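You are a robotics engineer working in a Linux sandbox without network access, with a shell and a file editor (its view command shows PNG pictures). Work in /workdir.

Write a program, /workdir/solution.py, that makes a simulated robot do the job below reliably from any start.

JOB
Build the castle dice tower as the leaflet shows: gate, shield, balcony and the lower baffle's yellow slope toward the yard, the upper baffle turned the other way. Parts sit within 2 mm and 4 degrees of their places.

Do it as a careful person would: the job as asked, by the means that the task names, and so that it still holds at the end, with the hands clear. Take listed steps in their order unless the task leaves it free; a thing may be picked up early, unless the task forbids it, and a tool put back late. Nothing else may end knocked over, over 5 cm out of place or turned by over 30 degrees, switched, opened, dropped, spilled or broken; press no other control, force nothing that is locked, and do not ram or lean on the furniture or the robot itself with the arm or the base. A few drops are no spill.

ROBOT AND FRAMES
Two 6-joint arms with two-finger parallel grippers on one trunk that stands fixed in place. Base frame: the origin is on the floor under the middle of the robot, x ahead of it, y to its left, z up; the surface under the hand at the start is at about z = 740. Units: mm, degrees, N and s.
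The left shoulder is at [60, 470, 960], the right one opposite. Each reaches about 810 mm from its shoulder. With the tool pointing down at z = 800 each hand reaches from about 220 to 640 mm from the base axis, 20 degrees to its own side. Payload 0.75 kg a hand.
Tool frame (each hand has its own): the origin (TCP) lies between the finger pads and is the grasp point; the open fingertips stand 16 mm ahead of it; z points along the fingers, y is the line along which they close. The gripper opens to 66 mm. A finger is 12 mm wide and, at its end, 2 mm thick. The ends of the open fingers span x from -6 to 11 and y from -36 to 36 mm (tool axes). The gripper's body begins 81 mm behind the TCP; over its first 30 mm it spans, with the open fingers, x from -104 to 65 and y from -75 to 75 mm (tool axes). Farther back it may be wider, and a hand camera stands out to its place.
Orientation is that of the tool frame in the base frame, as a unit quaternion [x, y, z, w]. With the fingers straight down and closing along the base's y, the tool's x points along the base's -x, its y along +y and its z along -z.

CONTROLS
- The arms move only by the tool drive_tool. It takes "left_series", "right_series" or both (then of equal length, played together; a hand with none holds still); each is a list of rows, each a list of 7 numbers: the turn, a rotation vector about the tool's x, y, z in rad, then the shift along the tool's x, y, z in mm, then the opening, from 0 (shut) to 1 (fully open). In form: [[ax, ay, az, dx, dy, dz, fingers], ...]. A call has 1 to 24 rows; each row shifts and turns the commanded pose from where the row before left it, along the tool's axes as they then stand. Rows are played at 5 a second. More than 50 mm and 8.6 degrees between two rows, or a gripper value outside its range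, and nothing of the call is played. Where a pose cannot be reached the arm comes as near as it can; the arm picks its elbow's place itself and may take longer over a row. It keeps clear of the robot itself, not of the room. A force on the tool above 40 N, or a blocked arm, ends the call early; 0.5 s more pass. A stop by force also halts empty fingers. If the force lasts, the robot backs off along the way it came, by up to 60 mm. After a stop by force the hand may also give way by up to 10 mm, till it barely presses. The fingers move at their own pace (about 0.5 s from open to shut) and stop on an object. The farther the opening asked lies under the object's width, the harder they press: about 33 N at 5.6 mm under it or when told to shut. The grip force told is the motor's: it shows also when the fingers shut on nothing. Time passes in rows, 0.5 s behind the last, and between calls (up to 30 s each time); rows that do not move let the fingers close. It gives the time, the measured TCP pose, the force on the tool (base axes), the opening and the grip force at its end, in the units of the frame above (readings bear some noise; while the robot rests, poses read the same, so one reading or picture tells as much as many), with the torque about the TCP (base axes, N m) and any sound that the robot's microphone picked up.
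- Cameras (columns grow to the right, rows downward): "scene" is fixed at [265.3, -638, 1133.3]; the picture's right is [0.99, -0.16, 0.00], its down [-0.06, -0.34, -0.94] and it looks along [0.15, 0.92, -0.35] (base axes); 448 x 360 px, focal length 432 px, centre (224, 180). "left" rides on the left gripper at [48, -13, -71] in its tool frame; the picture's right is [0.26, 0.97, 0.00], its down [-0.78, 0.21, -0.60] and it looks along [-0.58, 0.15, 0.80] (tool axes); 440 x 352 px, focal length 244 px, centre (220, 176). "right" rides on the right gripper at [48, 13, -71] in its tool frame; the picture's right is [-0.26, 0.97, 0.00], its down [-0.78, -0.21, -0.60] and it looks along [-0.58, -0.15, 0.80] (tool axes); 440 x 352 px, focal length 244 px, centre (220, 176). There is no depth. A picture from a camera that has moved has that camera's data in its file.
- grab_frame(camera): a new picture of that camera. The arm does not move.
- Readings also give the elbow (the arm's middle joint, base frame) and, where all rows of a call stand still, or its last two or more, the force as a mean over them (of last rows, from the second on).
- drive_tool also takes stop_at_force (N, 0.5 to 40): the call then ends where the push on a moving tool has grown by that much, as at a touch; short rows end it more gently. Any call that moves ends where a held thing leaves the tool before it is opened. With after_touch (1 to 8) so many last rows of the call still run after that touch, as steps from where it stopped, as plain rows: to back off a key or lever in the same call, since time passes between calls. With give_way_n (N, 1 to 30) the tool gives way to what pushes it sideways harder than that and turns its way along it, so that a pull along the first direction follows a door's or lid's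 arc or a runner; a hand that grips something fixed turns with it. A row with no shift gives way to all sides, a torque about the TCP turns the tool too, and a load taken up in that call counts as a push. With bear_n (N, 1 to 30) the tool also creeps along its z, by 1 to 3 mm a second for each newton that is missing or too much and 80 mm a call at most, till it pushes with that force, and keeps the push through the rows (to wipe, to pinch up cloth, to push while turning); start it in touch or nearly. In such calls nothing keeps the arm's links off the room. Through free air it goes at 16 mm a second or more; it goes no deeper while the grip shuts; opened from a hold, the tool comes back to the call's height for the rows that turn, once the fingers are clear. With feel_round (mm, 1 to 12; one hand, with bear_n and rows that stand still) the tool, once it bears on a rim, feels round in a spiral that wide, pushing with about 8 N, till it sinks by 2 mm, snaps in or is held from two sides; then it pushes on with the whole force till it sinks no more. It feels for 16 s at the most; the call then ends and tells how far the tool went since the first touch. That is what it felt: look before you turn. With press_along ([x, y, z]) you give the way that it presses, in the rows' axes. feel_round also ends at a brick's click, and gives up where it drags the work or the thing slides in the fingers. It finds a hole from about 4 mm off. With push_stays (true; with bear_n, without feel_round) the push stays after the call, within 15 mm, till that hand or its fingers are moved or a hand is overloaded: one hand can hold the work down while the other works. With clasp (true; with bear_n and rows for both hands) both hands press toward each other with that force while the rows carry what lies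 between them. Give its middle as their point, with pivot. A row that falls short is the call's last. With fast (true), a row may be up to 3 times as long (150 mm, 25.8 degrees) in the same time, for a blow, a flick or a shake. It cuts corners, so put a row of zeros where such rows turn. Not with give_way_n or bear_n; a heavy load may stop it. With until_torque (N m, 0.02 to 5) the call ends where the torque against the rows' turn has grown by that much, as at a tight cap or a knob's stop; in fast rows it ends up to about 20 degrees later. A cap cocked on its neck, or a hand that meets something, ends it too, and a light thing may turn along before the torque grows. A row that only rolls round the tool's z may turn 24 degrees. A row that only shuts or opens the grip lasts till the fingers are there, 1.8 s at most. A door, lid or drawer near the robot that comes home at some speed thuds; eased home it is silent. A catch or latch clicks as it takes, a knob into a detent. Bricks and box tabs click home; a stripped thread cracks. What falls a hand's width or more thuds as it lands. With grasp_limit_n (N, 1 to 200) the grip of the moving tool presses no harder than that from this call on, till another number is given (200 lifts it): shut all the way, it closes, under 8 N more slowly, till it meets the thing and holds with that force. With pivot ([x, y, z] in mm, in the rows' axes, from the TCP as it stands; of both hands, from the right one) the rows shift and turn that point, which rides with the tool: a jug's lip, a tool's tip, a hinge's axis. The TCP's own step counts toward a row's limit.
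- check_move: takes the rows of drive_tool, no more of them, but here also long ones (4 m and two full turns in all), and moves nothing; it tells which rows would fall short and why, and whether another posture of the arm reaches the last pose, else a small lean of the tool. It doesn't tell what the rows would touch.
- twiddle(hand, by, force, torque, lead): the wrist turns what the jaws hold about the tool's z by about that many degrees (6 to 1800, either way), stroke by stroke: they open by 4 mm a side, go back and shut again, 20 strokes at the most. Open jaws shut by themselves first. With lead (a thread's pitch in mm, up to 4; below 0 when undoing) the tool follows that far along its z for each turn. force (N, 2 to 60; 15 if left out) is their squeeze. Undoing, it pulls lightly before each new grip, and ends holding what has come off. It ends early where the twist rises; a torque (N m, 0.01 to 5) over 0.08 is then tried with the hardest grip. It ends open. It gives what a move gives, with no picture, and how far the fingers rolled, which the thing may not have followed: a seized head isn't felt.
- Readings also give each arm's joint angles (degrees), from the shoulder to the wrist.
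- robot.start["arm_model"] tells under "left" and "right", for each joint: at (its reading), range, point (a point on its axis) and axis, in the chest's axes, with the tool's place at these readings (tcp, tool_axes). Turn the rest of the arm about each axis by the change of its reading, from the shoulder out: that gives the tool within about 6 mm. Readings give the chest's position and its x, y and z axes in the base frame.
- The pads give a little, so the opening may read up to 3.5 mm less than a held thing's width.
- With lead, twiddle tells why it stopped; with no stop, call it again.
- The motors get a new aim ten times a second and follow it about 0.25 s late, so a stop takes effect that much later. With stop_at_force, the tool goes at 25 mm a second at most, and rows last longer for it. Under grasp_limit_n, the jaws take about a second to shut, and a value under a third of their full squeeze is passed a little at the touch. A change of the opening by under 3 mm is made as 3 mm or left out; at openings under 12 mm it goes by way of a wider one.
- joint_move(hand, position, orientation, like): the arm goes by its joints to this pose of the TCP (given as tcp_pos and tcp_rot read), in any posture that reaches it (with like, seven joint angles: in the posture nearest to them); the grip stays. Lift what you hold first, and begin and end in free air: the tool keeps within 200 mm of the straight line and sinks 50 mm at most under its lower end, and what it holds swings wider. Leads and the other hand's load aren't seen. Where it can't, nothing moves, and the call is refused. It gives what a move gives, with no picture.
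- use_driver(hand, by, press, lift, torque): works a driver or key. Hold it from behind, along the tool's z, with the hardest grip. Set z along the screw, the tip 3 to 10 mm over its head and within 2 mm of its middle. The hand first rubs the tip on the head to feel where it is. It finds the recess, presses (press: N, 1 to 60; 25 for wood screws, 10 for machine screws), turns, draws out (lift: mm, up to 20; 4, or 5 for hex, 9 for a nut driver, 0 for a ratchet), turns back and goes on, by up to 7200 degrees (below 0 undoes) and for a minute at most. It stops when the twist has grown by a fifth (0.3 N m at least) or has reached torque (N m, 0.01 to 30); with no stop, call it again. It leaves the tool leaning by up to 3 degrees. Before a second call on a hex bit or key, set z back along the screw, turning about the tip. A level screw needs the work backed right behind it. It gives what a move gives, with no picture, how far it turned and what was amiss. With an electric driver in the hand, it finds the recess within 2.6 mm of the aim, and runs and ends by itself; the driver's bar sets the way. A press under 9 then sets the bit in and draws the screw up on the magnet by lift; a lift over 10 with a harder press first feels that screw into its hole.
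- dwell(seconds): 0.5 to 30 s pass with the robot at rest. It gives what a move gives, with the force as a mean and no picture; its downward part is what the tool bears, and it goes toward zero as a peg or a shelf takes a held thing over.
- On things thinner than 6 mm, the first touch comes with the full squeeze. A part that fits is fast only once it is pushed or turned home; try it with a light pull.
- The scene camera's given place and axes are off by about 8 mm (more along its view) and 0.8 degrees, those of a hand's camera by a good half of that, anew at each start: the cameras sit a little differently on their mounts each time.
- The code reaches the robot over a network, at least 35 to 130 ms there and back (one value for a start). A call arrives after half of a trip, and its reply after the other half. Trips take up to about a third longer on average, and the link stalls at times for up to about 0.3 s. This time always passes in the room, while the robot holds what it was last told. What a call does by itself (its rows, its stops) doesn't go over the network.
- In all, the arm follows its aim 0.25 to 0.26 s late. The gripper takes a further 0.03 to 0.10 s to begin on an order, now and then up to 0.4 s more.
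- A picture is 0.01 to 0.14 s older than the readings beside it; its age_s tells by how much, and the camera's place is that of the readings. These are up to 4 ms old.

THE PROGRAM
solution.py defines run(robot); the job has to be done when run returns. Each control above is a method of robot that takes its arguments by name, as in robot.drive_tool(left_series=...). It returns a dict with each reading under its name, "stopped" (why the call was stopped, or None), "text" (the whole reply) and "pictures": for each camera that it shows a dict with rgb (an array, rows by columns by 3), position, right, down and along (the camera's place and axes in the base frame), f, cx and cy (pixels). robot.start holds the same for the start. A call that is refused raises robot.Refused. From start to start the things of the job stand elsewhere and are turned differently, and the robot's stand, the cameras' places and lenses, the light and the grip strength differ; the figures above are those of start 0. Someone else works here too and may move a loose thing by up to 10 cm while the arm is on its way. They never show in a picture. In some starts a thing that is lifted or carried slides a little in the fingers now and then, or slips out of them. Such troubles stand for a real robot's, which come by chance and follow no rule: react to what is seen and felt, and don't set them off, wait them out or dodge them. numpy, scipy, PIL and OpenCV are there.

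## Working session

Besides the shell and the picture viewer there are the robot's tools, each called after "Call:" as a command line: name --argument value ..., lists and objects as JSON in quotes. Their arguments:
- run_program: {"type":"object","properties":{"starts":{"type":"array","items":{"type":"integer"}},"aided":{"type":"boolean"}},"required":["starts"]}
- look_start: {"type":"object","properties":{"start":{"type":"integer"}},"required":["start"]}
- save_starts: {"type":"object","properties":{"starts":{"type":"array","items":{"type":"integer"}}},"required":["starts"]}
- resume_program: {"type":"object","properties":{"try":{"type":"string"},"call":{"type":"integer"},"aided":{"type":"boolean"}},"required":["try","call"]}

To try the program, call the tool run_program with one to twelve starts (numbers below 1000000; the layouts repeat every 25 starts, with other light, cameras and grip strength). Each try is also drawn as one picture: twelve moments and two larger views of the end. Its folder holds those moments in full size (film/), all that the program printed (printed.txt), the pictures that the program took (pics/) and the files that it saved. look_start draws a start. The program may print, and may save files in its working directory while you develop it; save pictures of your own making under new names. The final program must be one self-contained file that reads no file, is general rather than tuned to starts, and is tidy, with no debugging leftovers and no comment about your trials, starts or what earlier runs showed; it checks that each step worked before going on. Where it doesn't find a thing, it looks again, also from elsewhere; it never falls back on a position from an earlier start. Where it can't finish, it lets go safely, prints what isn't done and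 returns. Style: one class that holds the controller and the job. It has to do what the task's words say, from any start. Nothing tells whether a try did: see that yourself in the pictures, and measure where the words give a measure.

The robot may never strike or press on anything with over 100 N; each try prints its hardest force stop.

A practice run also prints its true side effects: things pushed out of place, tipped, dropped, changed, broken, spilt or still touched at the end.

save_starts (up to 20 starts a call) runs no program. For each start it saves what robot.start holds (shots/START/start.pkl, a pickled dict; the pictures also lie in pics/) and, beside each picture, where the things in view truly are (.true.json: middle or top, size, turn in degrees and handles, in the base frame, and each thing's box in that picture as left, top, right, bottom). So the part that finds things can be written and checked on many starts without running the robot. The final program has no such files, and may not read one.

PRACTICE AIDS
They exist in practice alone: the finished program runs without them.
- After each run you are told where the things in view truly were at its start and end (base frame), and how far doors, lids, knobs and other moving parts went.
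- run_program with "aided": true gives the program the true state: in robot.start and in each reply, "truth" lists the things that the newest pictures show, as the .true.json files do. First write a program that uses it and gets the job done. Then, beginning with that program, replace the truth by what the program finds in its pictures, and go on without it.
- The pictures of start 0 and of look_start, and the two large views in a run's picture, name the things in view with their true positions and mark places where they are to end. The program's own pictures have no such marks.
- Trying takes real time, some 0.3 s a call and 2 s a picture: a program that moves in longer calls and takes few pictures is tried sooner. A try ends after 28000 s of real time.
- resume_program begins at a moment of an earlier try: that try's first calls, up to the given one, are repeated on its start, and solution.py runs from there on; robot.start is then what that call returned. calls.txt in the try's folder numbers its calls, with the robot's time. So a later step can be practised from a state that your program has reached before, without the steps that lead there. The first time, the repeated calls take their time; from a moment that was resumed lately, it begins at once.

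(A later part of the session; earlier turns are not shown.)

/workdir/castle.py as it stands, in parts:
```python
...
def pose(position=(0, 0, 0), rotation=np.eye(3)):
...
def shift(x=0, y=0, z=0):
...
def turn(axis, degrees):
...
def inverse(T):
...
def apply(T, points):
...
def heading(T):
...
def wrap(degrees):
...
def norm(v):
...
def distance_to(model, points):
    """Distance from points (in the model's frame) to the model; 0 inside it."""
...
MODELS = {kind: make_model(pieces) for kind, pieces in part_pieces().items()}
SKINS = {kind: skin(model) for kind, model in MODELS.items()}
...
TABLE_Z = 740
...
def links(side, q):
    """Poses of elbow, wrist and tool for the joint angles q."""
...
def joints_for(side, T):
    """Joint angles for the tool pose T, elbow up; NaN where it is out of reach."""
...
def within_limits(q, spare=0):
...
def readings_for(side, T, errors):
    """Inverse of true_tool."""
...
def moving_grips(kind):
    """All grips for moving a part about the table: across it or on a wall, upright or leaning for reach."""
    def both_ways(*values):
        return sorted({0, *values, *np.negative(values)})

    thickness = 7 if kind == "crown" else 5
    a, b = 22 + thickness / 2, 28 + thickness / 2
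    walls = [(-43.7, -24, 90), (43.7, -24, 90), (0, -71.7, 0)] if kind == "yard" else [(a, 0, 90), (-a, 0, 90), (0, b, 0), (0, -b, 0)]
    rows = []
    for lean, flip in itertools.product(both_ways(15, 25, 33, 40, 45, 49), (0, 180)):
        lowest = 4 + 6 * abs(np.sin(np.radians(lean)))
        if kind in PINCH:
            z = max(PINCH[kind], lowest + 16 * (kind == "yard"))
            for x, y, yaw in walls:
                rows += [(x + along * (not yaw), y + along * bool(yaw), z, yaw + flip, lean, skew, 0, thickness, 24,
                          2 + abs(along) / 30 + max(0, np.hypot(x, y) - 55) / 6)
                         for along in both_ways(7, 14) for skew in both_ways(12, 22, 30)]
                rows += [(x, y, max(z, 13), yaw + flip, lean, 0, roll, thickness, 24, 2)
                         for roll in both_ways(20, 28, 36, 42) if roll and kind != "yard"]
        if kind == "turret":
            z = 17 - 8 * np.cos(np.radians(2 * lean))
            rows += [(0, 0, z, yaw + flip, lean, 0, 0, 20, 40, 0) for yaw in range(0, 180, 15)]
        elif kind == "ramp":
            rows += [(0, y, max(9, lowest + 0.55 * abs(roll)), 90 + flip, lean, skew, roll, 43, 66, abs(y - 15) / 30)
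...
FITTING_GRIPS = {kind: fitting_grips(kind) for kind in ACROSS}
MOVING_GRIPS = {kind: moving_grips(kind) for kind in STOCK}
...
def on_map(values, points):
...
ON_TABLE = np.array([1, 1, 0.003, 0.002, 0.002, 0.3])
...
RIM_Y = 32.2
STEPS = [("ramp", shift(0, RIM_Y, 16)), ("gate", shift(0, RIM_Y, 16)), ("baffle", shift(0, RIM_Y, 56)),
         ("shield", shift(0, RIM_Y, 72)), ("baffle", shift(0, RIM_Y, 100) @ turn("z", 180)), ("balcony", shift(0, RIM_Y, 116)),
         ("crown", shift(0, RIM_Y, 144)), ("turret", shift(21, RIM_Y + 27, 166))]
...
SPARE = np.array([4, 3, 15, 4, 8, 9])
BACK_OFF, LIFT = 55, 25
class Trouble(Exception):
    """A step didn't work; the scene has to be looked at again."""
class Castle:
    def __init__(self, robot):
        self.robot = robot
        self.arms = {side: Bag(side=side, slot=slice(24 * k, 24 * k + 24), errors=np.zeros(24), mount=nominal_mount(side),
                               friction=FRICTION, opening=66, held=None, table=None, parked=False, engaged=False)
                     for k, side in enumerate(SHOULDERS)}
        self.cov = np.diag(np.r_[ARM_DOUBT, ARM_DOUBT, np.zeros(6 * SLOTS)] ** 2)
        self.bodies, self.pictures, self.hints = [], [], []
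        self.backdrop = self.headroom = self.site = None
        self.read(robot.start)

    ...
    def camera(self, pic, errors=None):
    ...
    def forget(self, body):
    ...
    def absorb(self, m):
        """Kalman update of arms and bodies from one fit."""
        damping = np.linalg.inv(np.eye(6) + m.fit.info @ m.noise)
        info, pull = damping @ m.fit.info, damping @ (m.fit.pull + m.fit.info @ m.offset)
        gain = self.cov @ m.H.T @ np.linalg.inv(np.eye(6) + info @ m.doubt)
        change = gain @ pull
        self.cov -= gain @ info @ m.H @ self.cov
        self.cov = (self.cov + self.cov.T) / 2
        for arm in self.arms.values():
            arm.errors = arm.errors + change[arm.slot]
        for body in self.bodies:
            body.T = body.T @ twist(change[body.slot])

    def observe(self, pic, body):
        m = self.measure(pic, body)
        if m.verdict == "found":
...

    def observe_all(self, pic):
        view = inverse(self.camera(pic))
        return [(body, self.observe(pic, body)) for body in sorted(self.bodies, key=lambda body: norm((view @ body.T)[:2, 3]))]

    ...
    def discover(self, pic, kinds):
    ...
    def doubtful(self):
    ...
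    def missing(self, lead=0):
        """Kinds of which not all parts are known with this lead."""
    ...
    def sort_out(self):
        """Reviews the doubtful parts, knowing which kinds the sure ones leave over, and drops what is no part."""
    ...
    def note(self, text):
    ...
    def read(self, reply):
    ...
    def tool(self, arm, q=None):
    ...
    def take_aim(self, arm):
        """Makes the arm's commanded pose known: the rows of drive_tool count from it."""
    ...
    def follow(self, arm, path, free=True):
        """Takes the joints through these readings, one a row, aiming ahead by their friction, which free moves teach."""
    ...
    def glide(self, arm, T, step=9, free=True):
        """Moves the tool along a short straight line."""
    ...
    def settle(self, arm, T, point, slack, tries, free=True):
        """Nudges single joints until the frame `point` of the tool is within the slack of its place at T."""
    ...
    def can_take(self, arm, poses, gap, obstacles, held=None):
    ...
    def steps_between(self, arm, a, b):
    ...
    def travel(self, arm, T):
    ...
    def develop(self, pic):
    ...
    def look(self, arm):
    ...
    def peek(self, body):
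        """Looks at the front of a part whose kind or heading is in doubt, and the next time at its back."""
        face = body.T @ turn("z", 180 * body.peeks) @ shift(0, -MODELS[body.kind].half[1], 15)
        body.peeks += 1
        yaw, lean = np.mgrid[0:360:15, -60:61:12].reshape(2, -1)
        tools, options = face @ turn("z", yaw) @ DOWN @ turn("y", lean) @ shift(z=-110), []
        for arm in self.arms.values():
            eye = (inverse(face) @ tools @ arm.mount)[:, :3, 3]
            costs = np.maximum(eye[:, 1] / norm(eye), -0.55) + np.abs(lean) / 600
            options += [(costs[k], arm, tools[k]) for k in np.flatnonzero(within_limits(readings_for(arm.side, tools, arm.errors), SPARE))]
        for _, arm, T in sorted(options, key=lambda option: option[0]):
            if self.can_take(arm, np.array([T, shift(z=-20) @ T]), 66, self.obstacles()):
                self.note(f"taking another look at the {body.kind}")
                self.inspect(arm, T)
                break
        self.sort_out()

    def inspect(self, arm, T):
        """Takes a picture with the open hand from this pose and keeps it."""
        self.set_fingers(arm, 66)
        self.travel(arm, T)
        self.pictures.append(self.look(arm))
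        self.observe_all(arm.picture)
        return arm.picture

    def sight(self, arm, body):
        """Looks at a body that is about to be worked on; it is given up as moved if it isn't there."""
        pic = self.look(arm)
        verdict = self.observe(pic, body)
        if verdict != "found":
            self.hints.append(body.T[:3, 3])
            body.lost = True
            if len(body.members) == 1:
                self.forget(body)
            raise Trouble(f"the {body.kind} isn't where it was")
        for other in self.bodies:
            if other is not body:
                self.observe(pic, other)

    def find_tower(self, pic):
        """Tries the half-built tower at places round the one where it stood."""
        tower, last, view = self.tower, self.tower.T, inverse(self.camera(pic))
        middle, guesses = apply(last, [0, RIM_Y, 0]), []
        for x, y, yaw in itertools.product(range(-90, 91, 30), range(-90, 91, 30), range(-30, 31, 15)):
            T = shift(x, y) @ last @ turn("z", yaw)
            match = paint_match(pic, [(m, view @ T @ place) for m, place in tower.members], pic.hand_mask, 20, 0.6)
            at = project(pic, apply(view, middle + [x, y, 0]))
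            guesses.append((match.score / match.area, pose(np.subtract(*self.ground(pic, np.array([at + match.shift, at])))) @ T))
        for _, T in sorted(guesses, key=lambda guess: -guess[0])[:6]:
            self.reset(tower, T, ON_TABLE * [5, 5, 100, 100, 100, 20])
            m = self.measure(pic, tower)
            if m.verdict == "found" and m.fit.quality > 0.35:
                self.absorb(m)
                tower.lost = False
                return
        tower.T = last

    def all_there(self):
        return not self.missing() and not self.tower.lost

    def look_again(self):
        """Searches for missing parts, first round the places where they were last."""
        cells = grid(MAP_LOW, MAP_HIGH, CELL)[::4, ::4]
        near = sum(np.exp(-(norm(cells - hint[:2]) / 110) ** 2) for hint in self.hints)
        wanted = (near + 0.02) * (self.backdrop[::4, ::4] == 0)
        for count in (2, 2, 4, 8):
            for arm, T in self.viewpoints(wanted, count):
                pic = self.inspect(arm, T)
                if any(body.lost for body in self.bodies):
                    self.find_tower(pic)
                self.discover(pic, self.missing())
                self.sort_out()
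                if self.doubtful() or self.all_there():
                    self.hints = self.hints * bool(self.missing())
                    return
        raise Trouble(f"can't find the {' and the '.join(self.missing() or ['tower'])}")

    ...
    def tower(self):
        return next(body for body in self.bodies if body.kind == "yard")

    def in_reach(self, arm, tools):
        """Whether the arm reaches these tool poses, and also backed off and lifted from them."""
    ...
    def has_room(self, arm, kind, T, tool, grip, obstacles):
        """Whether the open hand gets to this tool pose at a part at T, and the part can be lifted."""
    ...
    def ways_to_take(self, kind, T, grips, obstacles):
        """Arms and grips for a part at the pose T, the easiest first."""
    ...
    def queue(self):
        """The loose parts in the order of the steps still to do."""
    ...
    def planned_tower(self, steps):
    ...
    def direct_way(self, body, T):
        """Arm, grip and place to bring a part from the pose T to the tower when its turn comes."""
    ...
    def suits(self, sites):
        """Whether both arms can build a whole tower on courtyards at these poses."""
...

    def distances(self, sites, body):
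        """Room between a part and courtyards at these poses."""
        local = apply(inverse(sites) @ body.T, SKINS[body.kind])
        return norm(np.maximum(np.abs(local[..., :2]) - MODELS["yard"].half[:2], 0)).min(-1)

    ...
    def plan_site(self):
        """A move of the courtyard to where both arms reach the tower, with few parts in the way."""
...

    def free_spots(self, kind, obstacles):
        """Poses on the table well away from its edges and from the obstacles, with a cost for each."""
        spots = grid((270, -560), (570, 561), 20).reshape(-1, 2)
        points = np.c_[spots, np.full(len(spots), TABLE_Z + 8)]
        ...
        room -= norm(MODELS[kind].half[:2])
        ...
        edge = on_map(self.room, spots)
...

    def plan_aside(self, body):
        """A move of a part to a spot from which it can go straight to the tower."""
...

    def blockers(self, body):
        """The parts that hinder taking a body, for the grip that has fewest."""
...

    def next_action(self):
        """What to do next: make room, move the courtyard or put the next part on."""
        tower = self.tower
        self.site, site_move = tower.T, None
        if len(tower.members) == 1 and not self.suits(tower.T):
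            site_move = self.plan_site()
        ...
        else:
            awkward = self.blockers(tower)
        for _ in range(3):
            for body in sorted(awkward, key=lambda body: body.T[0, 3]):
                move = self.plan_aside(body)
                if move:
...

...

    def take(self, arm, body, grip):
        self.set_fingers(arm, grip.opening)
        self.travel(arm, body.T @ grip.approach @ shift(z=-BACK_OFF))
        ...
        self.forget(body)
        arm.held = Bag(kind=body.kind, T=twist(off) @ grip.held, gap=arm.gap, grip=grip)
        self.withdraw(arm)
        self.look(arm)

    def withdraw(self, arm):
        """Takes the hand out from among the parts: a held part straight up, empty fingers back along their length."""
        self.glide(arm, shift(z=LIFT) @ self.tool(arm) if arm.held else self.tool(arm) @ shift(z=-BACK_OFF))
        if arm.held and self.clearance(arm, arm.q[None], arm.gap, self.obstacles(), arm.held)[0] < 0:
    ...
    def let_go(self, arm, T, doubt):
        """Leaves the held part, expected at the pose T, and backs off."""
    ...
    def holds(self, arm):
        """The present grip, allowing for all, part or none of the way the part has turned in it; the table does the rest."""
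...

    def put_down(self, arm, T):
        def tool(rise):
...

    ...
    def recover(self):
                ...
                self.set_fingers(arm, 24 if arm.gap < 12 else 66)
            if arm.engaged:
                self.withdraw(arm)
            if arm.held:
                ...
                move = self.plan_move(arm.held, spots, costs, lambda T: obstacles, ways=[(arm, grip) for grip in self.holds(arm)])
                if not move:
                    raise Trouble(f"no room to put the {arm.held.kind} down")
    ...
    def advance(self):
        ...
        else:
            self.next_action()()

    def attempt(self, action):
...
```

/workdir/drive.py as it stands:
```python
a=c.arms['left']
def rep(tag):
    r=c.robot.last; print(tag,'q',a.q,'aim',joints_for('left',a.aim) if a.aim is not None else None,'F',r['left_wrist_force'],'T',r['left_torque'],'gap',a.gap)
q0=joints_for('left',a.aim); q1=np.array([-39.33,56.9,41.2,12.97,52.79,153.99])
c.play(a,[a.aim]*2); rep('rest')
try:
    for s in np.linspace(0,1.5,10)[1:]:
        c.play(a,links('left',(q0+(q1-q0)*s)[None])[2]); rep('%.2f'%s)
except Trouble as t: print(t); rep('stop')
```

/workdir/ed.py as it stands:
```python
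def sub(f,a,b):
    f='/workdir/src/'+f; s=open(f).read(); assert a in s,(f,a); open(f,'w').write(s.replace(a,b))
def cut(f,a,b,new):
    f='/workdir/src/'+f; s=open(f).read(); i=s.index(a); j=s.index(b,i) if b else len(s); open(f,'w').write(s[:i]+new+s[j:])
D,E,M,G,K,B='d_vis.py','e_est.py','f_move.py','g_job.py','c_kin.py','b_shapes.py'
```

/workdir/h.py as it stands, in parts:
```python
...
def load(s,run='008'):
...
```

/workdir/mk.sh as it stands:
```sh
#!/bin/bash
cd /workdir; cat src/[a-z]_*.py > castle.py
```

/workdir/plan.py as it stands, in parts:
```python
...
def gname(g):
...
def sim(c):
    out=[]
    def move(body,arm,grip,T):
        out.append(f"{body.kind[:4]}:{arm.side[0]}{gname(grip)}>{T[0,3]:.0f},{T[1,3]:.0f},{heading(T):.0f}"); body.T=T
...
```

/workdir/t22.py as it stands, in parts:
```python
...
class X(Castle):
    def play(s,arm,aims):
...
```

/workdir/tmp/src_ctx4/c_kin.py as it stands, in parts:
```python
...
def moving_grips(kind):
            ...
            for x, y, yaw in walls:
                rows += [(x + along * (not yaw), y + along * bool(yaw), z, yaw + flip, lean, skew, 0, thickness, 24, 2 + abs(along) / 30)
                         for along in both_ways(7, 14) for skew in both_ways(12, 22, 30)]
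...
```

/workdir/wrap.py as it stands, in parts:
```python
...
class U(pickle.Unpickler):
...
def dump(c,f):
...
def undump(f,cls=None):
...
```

```bash
cd /workdir && cat > t23.py <<'E'
from wrap import *
rows=[]
for f in sorted(glob.glob('runs/01[7-9]*/look*.pkl')+glob.glob('runs/020*/look*.pkl')):
    d=U(open(f,'rb')).load(); a=d['raw'].arm; q=a.q
    if q[1]>50 and a.aim is not None:
        u,fo,h=np.sin(np.radians([q[1]+CRANK,q[1]+q[2],q[1]+q[2]+q[4]])); T=links(a.side,q)[2]
        rows.append((u+0.7*fo+0.2*h,f[5:15]+' '+f[-7:-4],a.side[0],a.held.kind if a.held else '-',q[1],q[2],q[4],q[1]-joints_for(a.side,a.aim)[1],T[2,3],norm(T[:2,3]-SHOULDERS[a.side][:2]),getattr(a,'sag',SAG)[1]))
for r in sorted(rows,reverse=True):
    if r[3]!='-' and (r[0]>1.6 or r[3]=='yard') or r[0]>1.72: print('%.3f %s %s %-7s q2 %.1f q3 %.1f q5 %.0f lag %.2f z %.0f r %.0f sag %.2f'%r)
E
python t23.py
```

```text
1.748 020_start8 002 l -       q2 66.3 q3 38.3 q5 47 lag 1.22 z 778 r 685 sag 1.02
1.748 020_start3 037 r baffle  q2 64.2 q3 48.0 q5 27 lag 2.65 z 780 r 709 sag 1.85
1.745 020_start2 027 l -       q2 66.6 q3 41.5 q5 41 lag 1.48 z 765 r 690 sag 1.48
1.745 020_start2 012 r -       q2 65.8 q3 43.0 q5 39 lag 1.28 z 765 r 691 sag 1.24
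1.744 020_start2 028 l baffle  q2 65.2 q3 41.3 q5 43 lag 2.71 z 779 r 688 sag 1.63
1.744 017_start2 030 l -       q2 66.5 q3 42.0 q5 41 lag 0.86 z 764 r 689 sag 0.90
1.744 020_start2 013 r crown   q2 64.7 q3 42.6 q5 41 lag 2.74 z 777 r 689 sag 1.39
1.743 017_start2 015 r -       q2 65.7 q3 43.6 q5 38 lag 0.15 z 764 r 690 sag 0.90
1.742 017_start2 031 l baffle  q2 65.2 q3 41.6 q5 43 lag 3.71 z 776 r 687 sag 0.90
1.740 020_start8 003 l yard    q2 65.9 q3 37.9 q5 51 lag 2.60 z 778 r 676 sag 1.32
1.735 020_start8 006 l -       q2 65.1 q3 42.5 q5 44 lag 1.32 z 771 r 681 sag 1.27
1.734 017_start2 016 r crown   q2 64.1 q3 44.6 q5 40 lag 2.90 z 772 r 684 sag 0.90
1.727 020_start2 017 l -       q2 66.0 q3 49.0 q5 29 lag 1.64 z 761 r 701 sag 1.68
1.727 017_start2 020 l -       q2 66.2 q3 49.0 q5 29 lag 2.63 z 760 r 701 sag 0.90
1.724 020_start8 007 l yard    q2 64.3 q3 42.7 q5 48 lag 2.69 z 772 r 671 sag 1.57
1.723 020_start2 018 l baffle  q2 63.4 q3 50.2 q5 31 lag 2.14 z 780 r 699 sag 1.80
1.722 017_start2 021 l baffle  q2 63.8 q3 50.4 q5 30 lag 3.27 z 776 r 699 sag 0.90
1.711 020_start3 036 r baffle  q2 63.6 q3 50.0 q5 35 lag 2.57 z 774 r 689 sag 1.59
1.697 020_start3 013 l ramp    q2 64.6 q3 35.6 q5 69 lag 2.38 z 786 r 630 sag 1.76
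1.693 020_start8 022 r turret  q2 60.0 q3 49.6 q5 45 lag 2.32 z 777 r 658 sag 1.06
1.688 020_start6 018 r turret  q2 58.8 q3 50.5 q5 45 lag 2.07 z 785 r 657 sag 1.63
1.687 019_start3 012 l ramp    q2 63.6 q3 38.6 q5 67 lag 2.00 z 780 r 626 sag 1.84
1.684 017_start4 060 l baffle  q2 64.4 q3 37.5 q5 69 lag 2.80 z 777 r 620 sag 0.90
1.681 017_start4 008 r crown   q2 62.7 q3 45.0 q5 57 lag 3.37 z 768 r 637 sag 0.90
1.668 020_start2 023 r turret  q2 57.2 q3 53.7 q5 44 lag 2.14 z 784 r 649 sag 1.59
1.668 020_start8 017 l baffle  q2 61.7 q3 41.9 q5 68 lag 1.35 z 784 r 616 sag 1.51
1.667 017_start2 026 r turret  q2 57.5 q3 53.4 q5 45 lag 3.20 z 781 r 647 sag 0.90
1.658 019_start3 007 r crown   q2 63.3 q3 40.1 q5 73 lag 3.10 z 780 r 604 sag 1.85
1.658 020_start1 008 l yard    q2 62.3 q3 41.2 q5 71 lag 2.96 z 780 r 604 sag 1.82
1.657 020_start3 004 l yard    q2 64.4 q3 33.4 q5 84 lag 2.02 z 795 r 589 sag 1.69
1.652 020_start3 031 r shield  q2 58.6 q3 47.8 q5 62 lag 2.39 z 787 r 618 sag 1.65
1.652 020_start3 008 r crown   q2 62.4 q3 41.4 q5 73 lag 2.72 z 782 r 601 sag 2.03
1.645 017_start4 120 l turret  q2 62.8 q3 38.1 q5 80 lag 2.01 z 787 r 585 sag 0.90
1.645 019_start5 096 l crown   q2 62.6 q3 40.0 q5 77 lag 2.35 z 780 r 588 sag 1.78
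1.644 020_start2 033 l ramp    q2 62.1 q3 40.1 q5 78 lag 1.86 z 785 r 588 sag 1.89
1.643 017_start4 067 r balcony q2 62.4 q3 38.9 q5 80 lag 3.27 z 787 r 584 sag 0.90
1.642 017_start2 036 l ramp    q2 62.2 q3 40.5 q5 77 lag 3.55 z 782 r 586 sag 0.90
1.634 020_start7 003 l yard    q2 59.3 q3 46.7 q5 69 lag 2.48 z 782 r 596 sag 1.29
1.634 020_start2 008 l yard    q2 62.6 q3 40.1 q5 80 lag 2.29 z 780 r 576 sag 1.23
1.631 020_start6 013 l baffle  q2 61.4 q3 41.1 q5 79 lag 1.71 z 786 r 578 sag 1.67
1.629 020_start8 034 l gate    q2 60.6 q3 40.2 q5 82 lag 1.95 z 799 r 576 sag 1.50
1.623 020_start8 077 r crown   q2 58.8 q3 46.9 q5 72 lag 1.57 z 783 r 585 sag 1.31
1.602 017_start4 013 l ramp    q2 57.7 q3 48.1 q5 76 lag 2.80 z 788 r 569 sag 0.90
1.577 020_start6 009 r yard    q2 53.4 q3 54.1 q5 71 lag 1.56 z 801 r 568 sag 1.56
1.547 017_start5 011 l yard    q2 51.3 q3 59.6 q5 68 lag 1.13 z 794 r 557 sag 0.90
1.529 020_start6 008 r yard    q2 51.6 q3 61.2 q5 69 lag 2.49 z 783 r 543 sag 1.27
```

```bash
cd /workdir && cat > drive.py <<'E'
a=c.arms['left']
def rep(tag):
    r=c.robot.last; F=np.array(r['left_wrist_force']); u=turn('z',a.q[0])[:3,:3]
    print(tag,'q',a.q[[1,2,4]],'lag',(a.q-joints_for('left',a.aim))[[1,2,4]] if a.aim is not None else None,'F',F@u,'T',np.array(r['left_torque'])@u,'z %.0f'%a.reading[2,3],'gap',a.gap)
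def steps(d,n):
    try:
        for i in range(n):
            c.play(a,links('left',(joints_for('left',a.aim)+d)[None])[2]); rep(i)
    except Trouble as t: rep('stop'); c.take_aim(a); rep('aimed')
rep('start')
steps(np.array([0,-0.6,0,0,0,0]),9)
print('elbow in'); steps(np.array([0,-0.8,0.6,0,0,0]),8)
E
```

```text
(no output)
```

Call:
resume_program --try "020_start8" --call 64 --aided true

```text
start 8: the program ran to its end; ended at 127 s after 15 calls; force stops 1, the hardest at 40 N; side effects: keep court is still touched; picture: runs/022_start8/film.png
truly, at the start (base frame, mm): castle courtyard middle [590.0, 18.0, 754.0], turned 70.0 degrees; beige ramp middle [449.0, 301.0, 755.0], turned -66.0 degrees; gate storey middle [615.0, 319.0, 762.0], turned -84.0 degrees; baffle floor middle [634.0, 235.0, 750.0], turned 105.0 degrees; shield storey middle [429.0, -74.0, 756.0], turned -20.0 degrees; baffle floor middle [403.0, 53.0, 750.0], turned 51.0 degrees; balcony storey middle [431.0, -220.0, 756.0], turned -121.0 degrees; battlements middle [578.0, -203.0, 755.0], turned 180.0 degrees; red roofed turret middle [644.0, -151.0, 758.0], turned -65.0 degrees
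truly, at the end (base frame, mm): castle courtyard middle [560.0, 38.0, 756.0], turned 72.0 degrees; beige ramp middle [449.0, 301.0, 755.0], turned -66.0 degrees; baffle floor middle [634.0, 235.0, 750.0], turned 105.0 degrees; shield storey middle [429.0, -74.0, 756.0], turned -20.0 degrees; baffle floor middle [403.0, 53.0, 750.0], turned 51.0 degrees; balcony storey middle [431.0, -220.0, 756.0], turned -121.0 degrees; battlements middle [578.0, -203.0, 755.0], turned 180.0 degrees; red roofed turret middle [644.0, -151.0, 758.0], turned -65.0 degrees; leaflet middle [859.0, -1.0, 873.0], turned -89.0 degrees
start q [64.26 42.74 47.63] lag [2.67 0.09 0.2 ] F [-4.95  0.21 -4.8 ] T [ 0.06 -0.26  0.06] z 772 gap 4.8
0 q [64.26 42.74 47.63] lag [3.27 0.09 0.2 ] F [ 6.44  0.5  -6.6 ] T [-0.17  0.08  0.14] z 772 gap 4.8
1 q [64.22 42.6  47.87] lag [ 3.84 -0.05  0.44] F [13.74  0.27 -9.4 ] T [-0.17  0.08  0.02] z 773 gap 4.8
2 q [64.23 42.6  47.86] lag [ 4.45 -0.05  0.43] F [ 12.16  -0.64 -10.7 ] T [0.1  0.16 0.03] z 773 gap 4.8
3 q [64.23 42.6  47.86] lag [ 5.05 -0.05  0.43] F [ 18.78  -0.51 -13.9 ] T [-0.1  -0.03  0.04] z 773 gap 4.8
4 q [64.19 42.69 47.8 ] lag [5.61 0.05 0.38] F [ 33.53  -0.84 -17.1 ] T [0.21 0.04 0.08] z 773 gap 4.8
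stop q [64.22 42.45 48.16] lag None F [-23.22   0.85  -0.9 ] T [ 0.12 -0.56 -0.07] z 774 gap 4.8
aimed q [64.42 42.43 48.22] lag [ 0.19 -0.02  0.06] F [-3.4   0.84  5.9 ] T [-0.15  0.02  0.12] z 772 gap 4.8
elbow in
0 q [64.31 42.7  47.98] lag [ 0.89 -0.35 -0.18] F [26.67  0.25  3.1 ] T [-0.24  0.41  0.23] z 772 gap 4.8
1 q [64.3  42.75 47.95] lag [ 1.68 -0.91 -0.21] F [29.09  0.28 -1.1 ] T [-0.03 -0.26  0.19] z 771 gap 4.8
2 q [63.61 44.02 47.65] lag [ 1.79 -0.23 -0.51] F [28.26 -0.27 -2.5 ] T [-0.11 -0.28  0.12] z 772 gap 4.8
3 q [63.4  44.36 47.87] lag [ 2.37 -0.5  -0.3 ] F [26.28  0.59 -5.6 ] T [ 0.04 -0.63  0.05] z 772 gap 4.8
4 q [63.02 44.98 47.99] lag [ 2.8  -0.47 -0.17] F [26.62 -0.33 -7.3 ] T [ 0.   -0.62  0.02] z 772 gap 4.8
5 q [62.5  45.84 48.19] lag [ 3.08 -0.21  0.03] F [29.85  1.4  -8.2 ] T [-0.2   0.29  0.29] z 772 gap 4.8
6 q [61.86 46.82 48.16] lag [ 3.24  0.17 -0.01] F [29.54 -0.28 -8.1 ] T [-0.11 -0.1   0.14] z 773 gap 4.8
7 q [61.32 47.62 48.14] lag [ 3.5   0.37 -0.03] F [30.91 -0.04 -9.1 ] T [-0.02  0.19  0.2 ] z 774 gap 4.8
calls 79 real 25 members []
```

```bash
cd /workdir && python - <<'E'
from wrap import *
c0=undump('runs/020_start8/ck0081.pkl'); c=undump('runs/020_start8/look013.pkl',Dev); c.backdrop,c.room,c.headroom=c0.backdrop,c0.room,c0.headroom; c.develop(c.raw); c.raw=None
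dump(c,'tmp/e/ck0094.pkl')
E
cat > drive.py <<'E'
a=c.arms['left']; T0=c.tool(a)
def tau(q): return np.sin(np.radians([q[1]+CRANK,q[1]+q[2],q[1]+q[2]+q[4]]))@[10.2,6.3,0.94]
def Fz(): return c.robot.last['left_wrist_force'][2]
def test(q):
    try:
        c.follow(a,np.linspace(a.q,q,int(c.steps_between(a,a.q,q))+3)[1:],False); out=[]
        for d in (1.5,1.5,-2.5,-1.5,-1.5,-1.5):
            c.play(a,links('left',(joints_for('left',a.aim)+[0,d,0,0,0,0])[None])[2]); out.append('%.2f/%.1f'%(a.q[1]-joints_for('left',a.aim)[1],Fz()))
        print('tau0 %.2f r %.0f q2 %.0f'%(tau(a.q),norm(a.reading[:2,3]-SHOULDERS['left'][:2]),a.q[1]),' '.join(out))
    except Trouble as t: print('stop',q,out); c.take_aim(a)
q6=a.q[5]
c.glide(a,shift(z=130)@T0); T1=c.tool(a)
P=[np.array([-25,q2,q3,0,180-CRANK*0-q2-q3,q6]) for q2,q3 in((25,85),(40,65),(46,54),(50,46),(54,38),(57,32))]
for q in P: test(q)
c.follow(a,np.linspace(a.q,P[3]+[0,0,15,0,-15,0],8)[1:],False); c.follow(a,np.linspace(a.q,P[0],12)[1:],False)
c.go(a,T1); c.glide(a,T0); c.put_down(a,c.plan_site()[2] if 0 else shift(*(T0@a.held.T)[:2,3],TABLE_Z)@turn('z',heading(T0@a.held.T))); c.glide(a,T1)
print('empty')
for q in P[::2]+[np.array([5,66,24,0,10,q6]),np.array([5,69,22,0,10,q6])]: test(q)
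E
echo '{"actions":50,"troubles":8,"resume":"/workdir/tmp/e/ck0094.pkl","repeat":0}' > cfg.json
```

```text
Traceback (most recent call last):
  File "<stdin>", line 2, in <module>
  File "/workdir/wrap.py", line 25, in undump
    c=object.__new__(cls or Castle); vars(c).update(U(open(f,'rb')).load())
                                                      ~~~~^^^^^^^^
FileNotFoundError: [Errno 2] No such file or directory: 'runs/020_start8/ck0081.pkl'
```

Call:
resume_program --try "020_start8" --call 94 --aided true

```text
start 8: the program crashed; ended at 169 s after 0 calls; force stops 3, the hardest at 40 N; side effects: keep court is still touched; picture: runs/023_start8/film.png
truly, at the start (base frame, mm): castle courtyard middle [590.0, 18.0, 754.0], turned 70.0 degrees; beige ramp middle [449.0, 301.0, 755.0], turned -66.0 degrees; gate storey middle [615.0, 319.0, 762.0], turned -84.0 degrees; baffle floor middle [634.0, 235.0, 750.0], turned 105.0 degrees; shield storey middle [429.0, -74.0, 756.0], turned -20.0 degrees; baffle floor middle [403.0, 53.0, 750.0], turned 51.0 degrees; balcony storey middle [431.0, -220.0, 756.0], turned -121.0 degrees; battlements middle [578.0, -203.0, 755.0], turned 180.0 degrees; red roofed turret middle [644.0, -151.0, 758.0], turned -65.0 degrees
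truly, at the end (base frame, mm): castle courtyard middle [314.0, -13.0, 773.0], turned 60.0 degrees; beige ramp middle [449.0, 301.0, 755.0], turned -66.0 degrees; baffle floor middle [634.0, 235.0, 750.0], turned 105.0 degrees; shield storey middle [429.0, -74.0, 756.0], turned -20.0 degrees; baffle floor middle [355.0, 65.0, 750.0], turned 99.0 degrees; balcony storey middle [431.0, -220.0, 756.0], turned -121.0 degrees; battlements middle [578.0, -203.0, 755.0], turned 180.0 degrees; red roofed turret middle [644.0, -151.0, 758.0], turned -65.0 degrees
Traceback (most recent call last):
  File "/workdir/wrap.py", line 72, in run
    c=undump(cfg['resume'],Dev); rob.n=int(cfg['resume'][-8:-4]); c.robot=rob; c.read(robot.start); c.resumed=True
  File "/workdir/wrap.py", line 25, in undump
    c=object.__new__(cls or Castle); vars(c).update(U(open(f,'rb')).load())
                                                      ~~~~^^^^^^^^
FileNotFoundError: [Errno 2] No such file or directory: '/workdir/tmp/e/ck0094.pkl'
```

```bash
cd /workdir && python - <<'E'
from wrap import *
c0=undump('runs/020_start8/ck0069.pkl'); c=undump('runs/020_start8/look013.pkl',Dev); c.backdrop,c.room,c.headroom=c0.backdrop,c0.room,c0.headroom; c.develop(c.raw); c.raw=None
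for b in c.bodies:
    if b.kind=='baffle' and b.T[1,3]<100: b.T=shift(355,65,740)@turn('z',99)
dump(c,'tmp/e/ck0094.pkl')
E
grep -c absent runs/02[0]*/log.txt; grep -H absent runs/020_start[2368]/log.txt | cut -c6-120
```

```text
runs/020_start1/log.txt:0
runs/020_start2/log.txt:0
runs/020_start3/log.txt:0
runs/020_start6/log.txt:0
runs/020_start7/log.txt:108
runs/020_start8/log.txt:3
020_start8/log.txt:  [94 169s]      baffle absent
020_start8/log.txt:  [101 180s]      baffle absent
020_start8/log.txt:  [204 364s]      baffle absent
```

Call:
resume_program --try "020_start8" --call 94 --aided true

```text
start 8: the program ran to its end; ended at 282 s after 91 calls; force stops 3, the hardest at 40 N; side effects: none; picture: runs/024_start8/film.png
truly, at the start (base frame, mm): castle courtyard middle [590.0, 18.0, 754.0], turned 70.0 degrees; beige ramp middle [449.0, 301.0, 755.0], turned -66.0 degrees; gate storey middle [615.0, 319.0, 762.0], turned -84.0 degrees; baffle floor middle [634.0, 235.0, 750.0], turned 105.0 degrees; shield storey middle [429.0, -74.0, 756.0], turned -20.0 degrees; baffle floor middle [403.0, 53.0, 750.0], turned 51.0 degrees; balcony storey middle [431.0, -220.0, 756.0], turned -121.0 degrees; battlements middle [578.0, -203.0, 755.0], turned 180.0 degrees; red roofed turret middle [644.0, -151.0, 758.0], turned -65.0 degrees
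truly, at the end (base frame, mm): castle courtyard middle [311.0, -13.0, 761.0], turned 60.0 degrees; beige ramp middle [449.0, 301.0, 755.0], turned -66.0 degrees; baffle floor middle [617.0, 242.0, 750.0], turned 101.0 degrees; shield storey middle [429.0, -74.0, 756.0], turned -20.0 degrees; baffle floor middle [356.0, 66.0, 750.0], turned 98.0 degrees; balcony storey middle [431.0, -220.0, 756.0], turned -121.0 degrees; battlements middle [578.0, -203.0, 755.0], turned 180.0 degrees; red roofed turret middle [644.0, -151.0, 758.0], turned -65.0 degrees; filament spool middle [962.0, 527.0, 762.0], turned -81.0 degrees
tau0 11.74 r 464 q2 23 0.50/-5.6 0.34/-1.6 3.00/-12.9 3.48/-12.1 3.37/-7.3 3.51/-10.2
tau0 13.85 r 530 q2 38 0.41/-4.4 0.48/-1.2 3.05/-11.4 3.68/-10.8 3.65/-11.7 3.32/-7.1
tau0 14.64 r 554 q2 44 0.30/-1.8 0.47/-3.0 2.94/-8.4 3.82/-10.9 3.92/-11.6 3.70/-10.3
stop [-25.    50.    46.     0.    84.   154.73] ['0.55/-2.5', '0.44/-0.3', '2.97/-11.2']
stop [-25.    54.    38.     0.    88.   154.73] ['0.94/-2.4', '1.17/-4.1', '3.57/-8.1', '5.11/-13.7']
stop [-25.    57.    32.     0.    91.   154.73] ['1.08/-3.8', '0.46/-5.2', '3.21/-10.7', '4.61/-10.5']
empty
tau0 11.68 r 465 q2 22 0.15/0.8 0.05/0.9 2.67/-7.8 2.71/-4.7 2.72/-4.8 2.45/-3.4
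tau0 14.61 r 555 q2 44 0.36/-2.4 0.13/5.2 2.64/-5.6 2.76/-1.9 2.90/-3.4 2.87/-3.7
tau0 15.42 r 581 q2 52 0.79/0.2 0.53/5.1 3.04/-2.6 3.00/-0.9 3.42/-5.7 2.98/2.2
tau0 17.10 r 794 q2 64 1.14/4.0 0.39/1.6 3.00/-5.4 2.31/-3.9 2.81/-1.9 3.58/-6.4
tau0 17.22 r 797 q2 67 1.19/3.2 -0.23/3.7 2.28/-1.7 3.37/-5.1 3.64/-5.8 3.40/-6.0
calls 185 real 165 members [1]
```

```bash
cd /workdir && python - <<'E'
from ed import *
sub(K,'''[(-43.7, -24, 90), (43.7, -24, 90), (0, -71.7, 0)]''','''[(-43.7, -31, 90), (43.7, -31, 90), (0, -71.7, 0)]''')
sub(K,'''lean, skew, 0, thickness, 24,
                          2 + abs(along) / 30 + max(0, np.hypot(x, y) - 55) / 6)''','''lean, skew, 0, thickness, 24, 2 + abs(along) / 30)''')
cut(G,'    def sight(','    def find_tower','''    def give_up(self, body):
        """Notes that a body isn't where it was."""
        self.hints.append(body.T[:3, 3])
        body.lost = True
        if len(body.members) == 1:
            self.forget(body)

    def update(self, pic, but=None):
        """Follows the parts in a picture; those that have gone are searched for in it."""
        for body, verdict in self.observe_all(pic, but):
            if verdict == "absent" and len(body.members) == 1:
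                self.give_up(body)
        if self.missing() or self.doubtful():
            self.pictures.append(pic)
            self.discover(pic, self.missing())
            self.sort_out()

    def sight(self, arm, body):
        """Looks at a body that is being worked on."""
        pic = self.look(arm)
        if self.observe(pic, body) != "found":
            self.give_up(body)
            raise Trouble(f"the {body.kind} isn't where it was")
        self.update(pic, body)

''')
sub(E,'''    def observe_all(self, pic):
        view = inverse(self.camera(pic))
        return [(body, self.observe(pic, body)) for body in sorted(self.bodies, key=lambda body: norm((view @ body.T)[:2, 3]))]''','''    def observe_all(self, pic, but=None):
        view = inverse(self.camera(pic))
        bodies = sorted(self.bodies, key=lambda body: norm((view @ body.T)[:2, 3]))
        return [(body, self.observe(pic, body)) for body in bodies if body is not but]''')
sub(M,'''        """Takes a picture with the open hand from this pose and keeps it."""''','''        """Looks at the parts with the open hand from this pose."""''')
sub(M,'''        self.pictures.append(self.look(arm))
        self.observe_all(arm.picture)
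        return arm.picture''','''        self.update(self.look(arm))''')
sub(M,'''                self.inspect(arm, T)
                break
        self.sort_out()''','''                self.inspect(arm, T)
                return
        self.sort_out()''')
sub(G,'''                pic = self.inspect(arm, T)
                if any(body.lost for body in self.bodies):
                    self.find_tower(pic)
                self.discover(pic, self.missing())
                self.sort_out()
                if self.doubtful() or self.all_there():
                    self.hints = self.hints * bool(self.missing())
                    return
''','''                self.inspect(arm, T)
                if any(body.lost for body in self.bodies):
                    self.find_tower(arm.picture)
                if self.doubtful() or self.all_there():
                    return
''')
sub(G,'''        else:
            self.next_action()()''','''        else:
            self.hints = []
            self.next_action()()''')
sub(G,'''        return next(body for body in self.bodies if body.kind == "yard")
''','''        for body in self.bodies:
            if body.kind == "yard":
                return body
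        raise Trouble("the yard isn't where it was")
''')
cut(G,'    def distances(','    def free_spots','''    def near_yard(self, poses, kind, T):
        """Whether a part at T is too near to courtyards at these poses."""
        local = apply(inverse(poses) @ T, SKINS[kind])
        return norm(np.maximum(np.abs(local[..., :2]) - MODELS["yard"].half[:2], 0)).min(-1) < 15

    def in_the_way(self, slide, kind, T):
        """Whether the sliding courtyard, or the hand that holds it, would meet a part at T."""
        return self.near_yard(slide.poses, kind, T).any() or not self.can_take(slide.arm, slide.tools, 24, [(MODELS[kind], T)])

    def plan_slide(self):
        """A way to slide the heavy courtyard to where both arms reach the tower, with few parts in the way."""
        tower, parts = self.tower, [body for body in self.bodies if body.kind != "yard"]
        x, y, yaw = np.mgrid[290:351:10, -20:21:10, 0:360:10].reshape(3, -1)
        sites, swing = shift(x, y, TABLE_Z) @ turn("z", yaw) @ shift(y=-RIM_Y), wrap(yaw - heading(tower.T))
        paths = pose(np.linspace(tower.T[:3, 3], sites[:, :3, 3], 12)) @ turn("z", heading(tower.T) + np.linspace(0, swing, 12))
        margins, from_leaflet = (on_map(values, apply(paths, SKINS["yard"])).min(-1) for values in (self.room, self.headroom))
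        costs = np.hypot(x - 60, np.abs(y) + 470) / 25 + np.maximum(25 - margins[-1], 0) / 10 + np.abs(swing) / 200
        costs += 6 * ~self.suits(sites)
        for body in parts:
            crowded = np.hypot(x - body.T[0, 3], y - body.T[1, 3]) < 135
            costs += np.maximum(self.near_yard(paths, body.kind, body.T).any(0), 0.7 * crowded)
        for arm in self.arms.values():
            costs += sum(1.0 - self.in_reach(arm, sites @ STEPS[-2][1] @ inverse(grip.held)) for grip in FITTING_GRIPS["crown"][:2])
        good = (margins[6:] > 0).all(0) & (from_leaflet >= np.minimum(from_leaflet[0] - 5, 25)).all(0)
        paths, costs, options = paths[:, good], costs[good], []
        for arm, grip in itertools.islice(self.ways_to_take("yard", tower.T, MOVING_GRIPS["yard"], self.obstacles(tower)), 24):
            tools = paths @ inverse(grip.held)
            q = readings_for(arm.side, tools, arm.errors)
            smooth = within_limits(q, SPARE / 2).all(0) & (np.abs(np.diff(q, axis=0)) < 40).all((0, 2))
            total = np.where(smooth & self.in_reach(arm, tools[-1]), costs + 0.4 * grip.cost + np.abs(q[-1, :, 3]) / 80, np.inf)
            options += [Bag(arm=arm, grip=grip, poses=paths[:, k], tools=tools[:, k], cost=total[k])
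                        for k in np.argsort(total)[:12] if total[k] < np.inf]
        options = (slide for slide in sorted(options, key=lambda slide: slide.cost) if self.can_take(slide.arm, slide.tools, 24, []))
        return min(itertools.islice(options, 12), default=None,
                   key=lambda slide: slide.cost + sum(self.in_the_way(slide, body.kind, body.T) for body in parts) / 2)

    def plan_move(self, kind, ways, targets, costs, obstacles, accept=lambda T: True):
        """Arm, grip and target for moving a part to one of the target poses."""
        options = []
        for rank, (arm, grip) in enumerate(itertools.islice(ways, 10)):
            tools = targets @ inverse(grip.held)
            q = readings_for(arm.side, tools, arm.errors)
            total = np.where(self.in_reach(arm, tools), costs + 0.4 * grip.cost + 0.03 * rank + np.abs(q[:, 3]) / 80, np.inf)
            options += [(total[k], arm, grip, targets[k]) for k in np.argsort(total)[:40] if total[k] < np.inf]
        for _, arm, grip, T in sorted(options, key=lambda option: option[0]):
            if self.has_room(arm, kind, T, T @ inverse(grip.held), grip, obstacles) and accept(T):
                return arm, grip, T
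        return None

''')
cut(G,'    def plan_aside','    def blockers','''    def plan_aside(self, body, slide):
        """A move of a part, out of the courtyard's way, to a spot from which it can go straight to the tower."""
        obstacles = self.obstacles(body) + self.planned_tower(0)
        spots, costs = self.free_spots(body.kind, obstacles + ([(MODELS["yard"], T) for T in slide.poses] if slide else []))
        ways = self.ways_to_take(body.kind, body.T, MOVING_GRIPS[body.kind], self.obstacles(body))
        return self.plan_move(body.kind, ways, spots, costs + norm(spots[:, :2, 3] - body.T[:2, 3]) / 400, obstacles,
                              lambda T: self.direct_way(body, T) and not (slide and self.in_the_way(slide, body.kind, T)))

''')
cut(G,'        self.site, site_move = tower.T, None','        else:\n            awkward = self.blockers(tower)','''        self.site, slide = tower.T, None
        if len(tower.members) == 1 and not self.suits(tower.T):
            slide = self.plan_slide()
            self.site = slide.poses[-1] if slide else shift(310, -RIM_Y, TABLE_Z)
        parts = self.queue()
        if self.site is tower.T:
            awkward = [body for body in parts if not self.direct_way(body, body.T)]
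        elif slide:
            awkward = [body for body in parts if self.in_the_way(slide, body.kind, body.T)]
            if not awkward:
                return lambda: self.slide_yard(slide)
''')
sub(G,'self.plan_aside(body)','self.plan_aside(body, slide)')
sub(G,'''    def take(self, arm, body, grip):
''','''    def grasp(self, arm, body, grip):
''')
sub(G,'''gap=arm.gap, grip=grip)
        self.withdraw(arm)
        self.look(arm)
''','''gap=arm.gap, grip=grip)

    def take(self, arm, body, grip):
        self.grasp(arm, body, grip)
        self.withdraw(arm)
        self.look(arm)
''')
cut(G,'    def put_down','    def move(','''    def leave(self, arm):
        """Lets go of a part that rests on the table and looks where it is."""
        T = self.tool(arm) @ arm.held.T
        self.sight(arm, self.let_go(arm, shift(*T[:2, 3], TABLE_Z) @ turn("z", heading(T)), ON_TABLE * 4))

    def put_down(self, arm, T):
        def tool(rise):
            tools = shift(z=rise) @ T @ inverse(np.array([grip.held for grip in self.holds(arm)]))
            return next((tool for tool in tools if self.can_take(arm, tool[None], arm.gap, [])), tools[-1])

        self.travel(arm, tool(LIFT))
        self.update(self.look(arm))
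        if any(distance_to(m, apply(inverse(place) @ T, SKINS[arm.held.kind])).min() < 5 for m, place in self.obstacles()):
            raise Trouble(f"the spot for the {arm.held.kind} has been taken")
        arm.engaged = True
        self.glide(arm, tool(6))
        self.settle(arm, tool(6), arm.held.T, np.array([2, 2, 2.5, 1, 1, 1.5]), 2)
        self.glide(arm, shift(z=-7.5) @ tool(6), 3, False)
        self.leave(arm)

    def slide_yard(self, slide):
        arm = slide.arm
        self.note(f"sliding the yard with the {arm.side} hand")
        self.grasp(arm, self.tower, slide.grip)
        stations = readings_for(arm.side, shift(z=4) @ slide.poses[1:] @ inverse(arm.held.T), arm.errors)
        if self.all_there() and within_limits(stations).all():
            stations = [arm.q, *stations]
            self.follow(arm, np.vstack([np.linspace(a, b, int(2.5 * self.steps_between(arm, a, b)) + 2)[1:]
                                        for a, b in zip(stations, stations[1:])]), False)
            self.glide(arm, slide.poses[-1] @ inverse(arm.held.T), 4, False)
        self.leave(arm)

''')
cut(G,'            if arm.engaged:\n                self.withdraw','                if not move:','''            if arm.held and arm.held.kind == "yard":
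                self.leave(arm)
            if arm.engaged:
                self.withdraw(arm)
            if arm.held:
                obstacles = self.obstacles()
                ways = [(arm, grip) for grip in self.holds(arm)]
                move = self.plan_move(arm.held.kind, ways, *self.free_spots(arm.held.kind, obstacles), obstacles)
''')
sub(G,'''        return not self.missing() and not self.tower.lost''','''        return not self.missing() and not any(body.lost for body in self.bodies)''')
E
./mk.sh; cat plan.py
```

```text
# offline planner test on true layouts with maps from the survey logs
from h import *
import functools
def fake(s):
    L=pickle.load(open(f'/workdir/runs/008_start{s}/log.pkl','rb'))
    st=pickle.load(open(f'/workdir/shots/{s}/start.pkl','rb'))
    c=Castle(Bag(start=st))
    f=f'/workdir/tmp/surv{s}.pkl'
    if not os.path.exists(f):
        raw=[]
        for l in L:
            c.read(l['read']); arm=c.arms[l['cam']]; raw.append(Bag(arm=arm,q=arm.q,gap=66,shot=l['pic']))
        for arm in c.arms.values():
            shots=[p.shot for p in raw if p.arm is arm]; arm.table=table_colour(shots)
            arm.mount=find_mount(make_picture(dict(shots[0],rgb=np.max([x['rgb'] for x in shots],0)),arm.table),arm.side,66)
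        c.take_stock([c.develop(p) for p in raw])
        pickle.dump((c.backdrop,c.room,c.headroom,[(a.errors,a.mount) for a in c.arms.values()],[(b.kind,b.T) for b in c.bodies]),open(f,'wb'))
    c=Castle(Bag(start=st))
    c.backdrop,c.room,c.headroom,e,B=pickle.load(open(f,'rb'))
    for a,(er,m) in zip(c.arms.values(),e): a.errors=er; a.mount=m
    for k,T in B: c.add_body(k,T,ON_TABLE)
    for k,T in truth(s):
        if min(norm(T[:2,3]-b[1][:2,3]) for b in B)>40: c.add_body(k,T,ON_TABLE)
    return c
def gname(g):
    z=inverse(g.held)[:3,2]; return f"{'p' if g.width<10 else 'a'}{np.degrees(np.arccos(min(1,-z[2]))):.0f}/{g.cost:.1f}"
def sim(c):
    out=[]
    def move(body,arm,grip,T):
        out.append(f"{body.kind[:4]}:{arm.side[0]}{gname(grip)}>{T[0,3]:.0f},{T[1,3]:.0f},{heading(T):.0f}"); body.T=T
    def build(body,arm,grip,place):
        out.append(f"+{body.kind[:2]}{arm.side[0].upper()}{gname(grip)[1:-4] if grip.cost else ''}"); c.forget(body); c.tower.members.append((MODELS[body.kind],place))
    c.move=move; c.build_on=build
    try:
        for i in range(30):
            if c.done(): break
            c.advance()
    except Trouble as t: out.append('TROUBLE '+str(t))
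    return out
if __name__=='__main__':
  for s in map(int,sys.argv[1:]):
    c=fake(s); t0=time.time(); out=sim(c)
    print(s,'%.0fs'%(time.time()-t0),' '.join(out),flush=True)
```

```bash
cd /workdir && grep -n "    def " src/g_job.py | awk '{print $3}' | tr '\n' ' ' && ./mk.sh && python - <<'E'
s=open('plan.py').read()
if 'slide_yard' not in s:
    s=s.replace("    c.move=move;","""    def slide(sl):
        T=sl.poses[-1]; out.append(f"SLIDE:{sl.arm.side[0]}{gname(sl.grip)}>{T[0,3]:.0f},{T[1,3]:.0f},{heading(T):.0f}(sw{wrap(heading(T)-heading(c.tower.T)):.0f})"); c.tower.T=T
    c.slide_yard=slide; c.move=move;""")
    open('plan.py','w').write(s)
E
ls tmp/surv*; (python plan.py 0 1 2 3 4 5 > tmp/p1.txt 2>&1 & python plan.py 6 7 8 9 10 11 > tmp/p2.txt 2>&1; wait); cat tmp/p1.txt tmp/p2.txt
```

```text
give_up(self, update(self, sight(self, find_tower(self, all_there(self): look_again(self): tower(self): in_reach(self, has_room(self, ways_to_take(self, queue(self): place_for(self, planned_tower(self, direct_way(self, suits(self, near_yard(self, in_the_way(self, plan_slide(self): plan_move(self, free_spots(self, plan_aside(self, blockers(self, next_action(self): grasp(self, take(self, withdraw(self, let_go(self, holds(self, leave(self, put_down(self, tool(rise): slide_yard(self, move(self, lookout(self, tool_for(self, standoff(self, approach(self, lead_in(self, slide_down(self, slip_on(self, seat(self, build_on(self, trace(self, begin(self): done(self): recover(self): advance(self): attempt(self, work(self): finish(self): tmp/surv0.pkl
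tmp/surv1.pkl
tmp/surv10.pkl
tmp/surv11.pkl
tmp/surv2.pkl
tmp/surv3.pkl
tmp/surv4.pkl
tmp/surv5.pkl
tmp/surv6.pkl
tmp/surv7.pkl
tmp/surv8.pkl
tmp/surv9.pkl
Traceback (most recent call last):
  File "/workdir/plan.py", line 44, in <module>
    c=fake(s); t0=time.time(); out=sim(c)
                                   ~~~^^^
  File "/workdir/plan.py", line 39, in sim
    c.advance()
    ~~~~~~~~~^^
  File "/workdir/castle.py", line 1682, in advance
    self.recover()
    ~~~~~~~~~~~~^^
  File "/workdir/castle.py", line 1662, in recover
    if arm.aim is None:
       ^^^^^^^
AttributeError: 'types.SimpleNamespace' object has no attribute 'aim'
Traceback (most recent call last):
  File "/workdir/plan.py", line 44, in <module>
    c=fake(s); t0=time.time(); out=sim(c)
                                   ~~~^^^
  File "/workdir/plan.py", line 39, in sim
    c.advance()
    ~~~~~~~~~^^
  File "/workdir/castle.py", line 1682, in advance
    self.recover()
    ~~~~~~~~~~~~^^
  File "/workdir/castle.py", line 1662, in recover
    if arm.aim is None:
       ^^^^^^^
AttributeError: 'types.SimpleNamespace' object has no attribute 'aim'
```

```bash
cd /workdir && sed -i 's/            c.advance()/            c.next_action()()/' plan.py && (python plan.py 0 1 2 3 4 5 > tmp/p1.txt 2>&1 & python plan.py 6 7 8 9 10 11 > tmp/p2.txt 2>&1; wait); cat tmp/p1.txt tmp/p2.txt
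```

```text
0 2s SLIDE:lp0/2.0>311,25,140(sw5) balc:ra0/0.0>390,-240,-135 +raL12 +gaL +baL +shR12 +baL +baR +crL +tuL12
1 4s shie:la0/0.0>470,460,15 baff:ra0/0.0>450,-400,15 SLIDE:lp15/3.5>320,11,110(sw10) +raL +gaL +baL +shL +baR +baR +crL +tuR12
2 4s shie:ra0/0.0>390,-260,-90 SLIDE:lp0/2.5>322,-6,80(sw11) crow:rp33/5.5>470,-440,15 baff:lp45/7.0>450,400,-30 turr:ra25/2.5>490,-320,-165 baff:lp40/6.5>470,560,165 +raL +gaL +baL +shR +baL +baR +crR +tuR
3 5s SLIDE:lp0/2.0>262,-16,-60(sw-0) crow:rp15/3.5>470,-360,105 +raL12 +gaL shie:ra15/1.5>410,-260,120 baff:ra45/7.5>370,200,-15 +baL +shR +baL +baR +crR +tuR
4 1s SLIDE:lp0/2.0>296,32,170(sw-5) crow:ra25/2.5>450,-360,-75 +raL +gaL +baR +shR +baL12 +baR12 +crR +tuL
5 4s ramp:la0/0.0>410,280,-75 crow:la0/0.0>450,560,-30 SLIDE:lp0/2.0>285,-21,-50(sw22) +raL +gaL +baL +shR +baL +baR +crL +tuR12
6 3s baff:la0/0.0>390,240,-105 SLIDE:rp0/2.0>320,32,180(sw6) baff:lp0/2.5>450,380,90 turr:ra25/2.5>390,-240,165 +raR +gaL +baL +shR +baL +baR +crR +tuR
7 2s TROUBLE found no way to get at the yard
8 4s baff:la0/0.0>370,200,-150 shie:ra0/0.0>450,-380,15 SLIDE:lp40/6.2>322,6,100(sw30) turr:ra25/2.5>470,-500,120 +raL +gaL +baL +shR +baL12 +baR +crR +tuR
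9 4s gate:la0/0.0>410,300,180 SLIDE:lp0/2.5>325,21,130(sw37) crow:ra25/3.1>410,-260,-60 balc:ra15/1.5>470,-400,-75 baff:la33/6.3>450,540,105 +raL +gaL +baL +shR +baL +baR +crR +tuR
10 3s gate:la0/0.0>450,420,180 SLIDE:rp0/2.0>284,32,-170(sw-71) crow:rp25/12.5>450,-360,-150 ramp:la40/4.2>470,560,75 +raL +gaL +baL +shL +baL +baR +crR +tuR
11 4s balc:la0/0.0>430,520,-150 crow:la0/0.0>530,220,-15 SLIDE:lp0/2.0>260,-11,-70(sw2) gate:la33/3.9>390,240,30 +raL +gaL +baL +shR +baL +baL +crL +tuL
```

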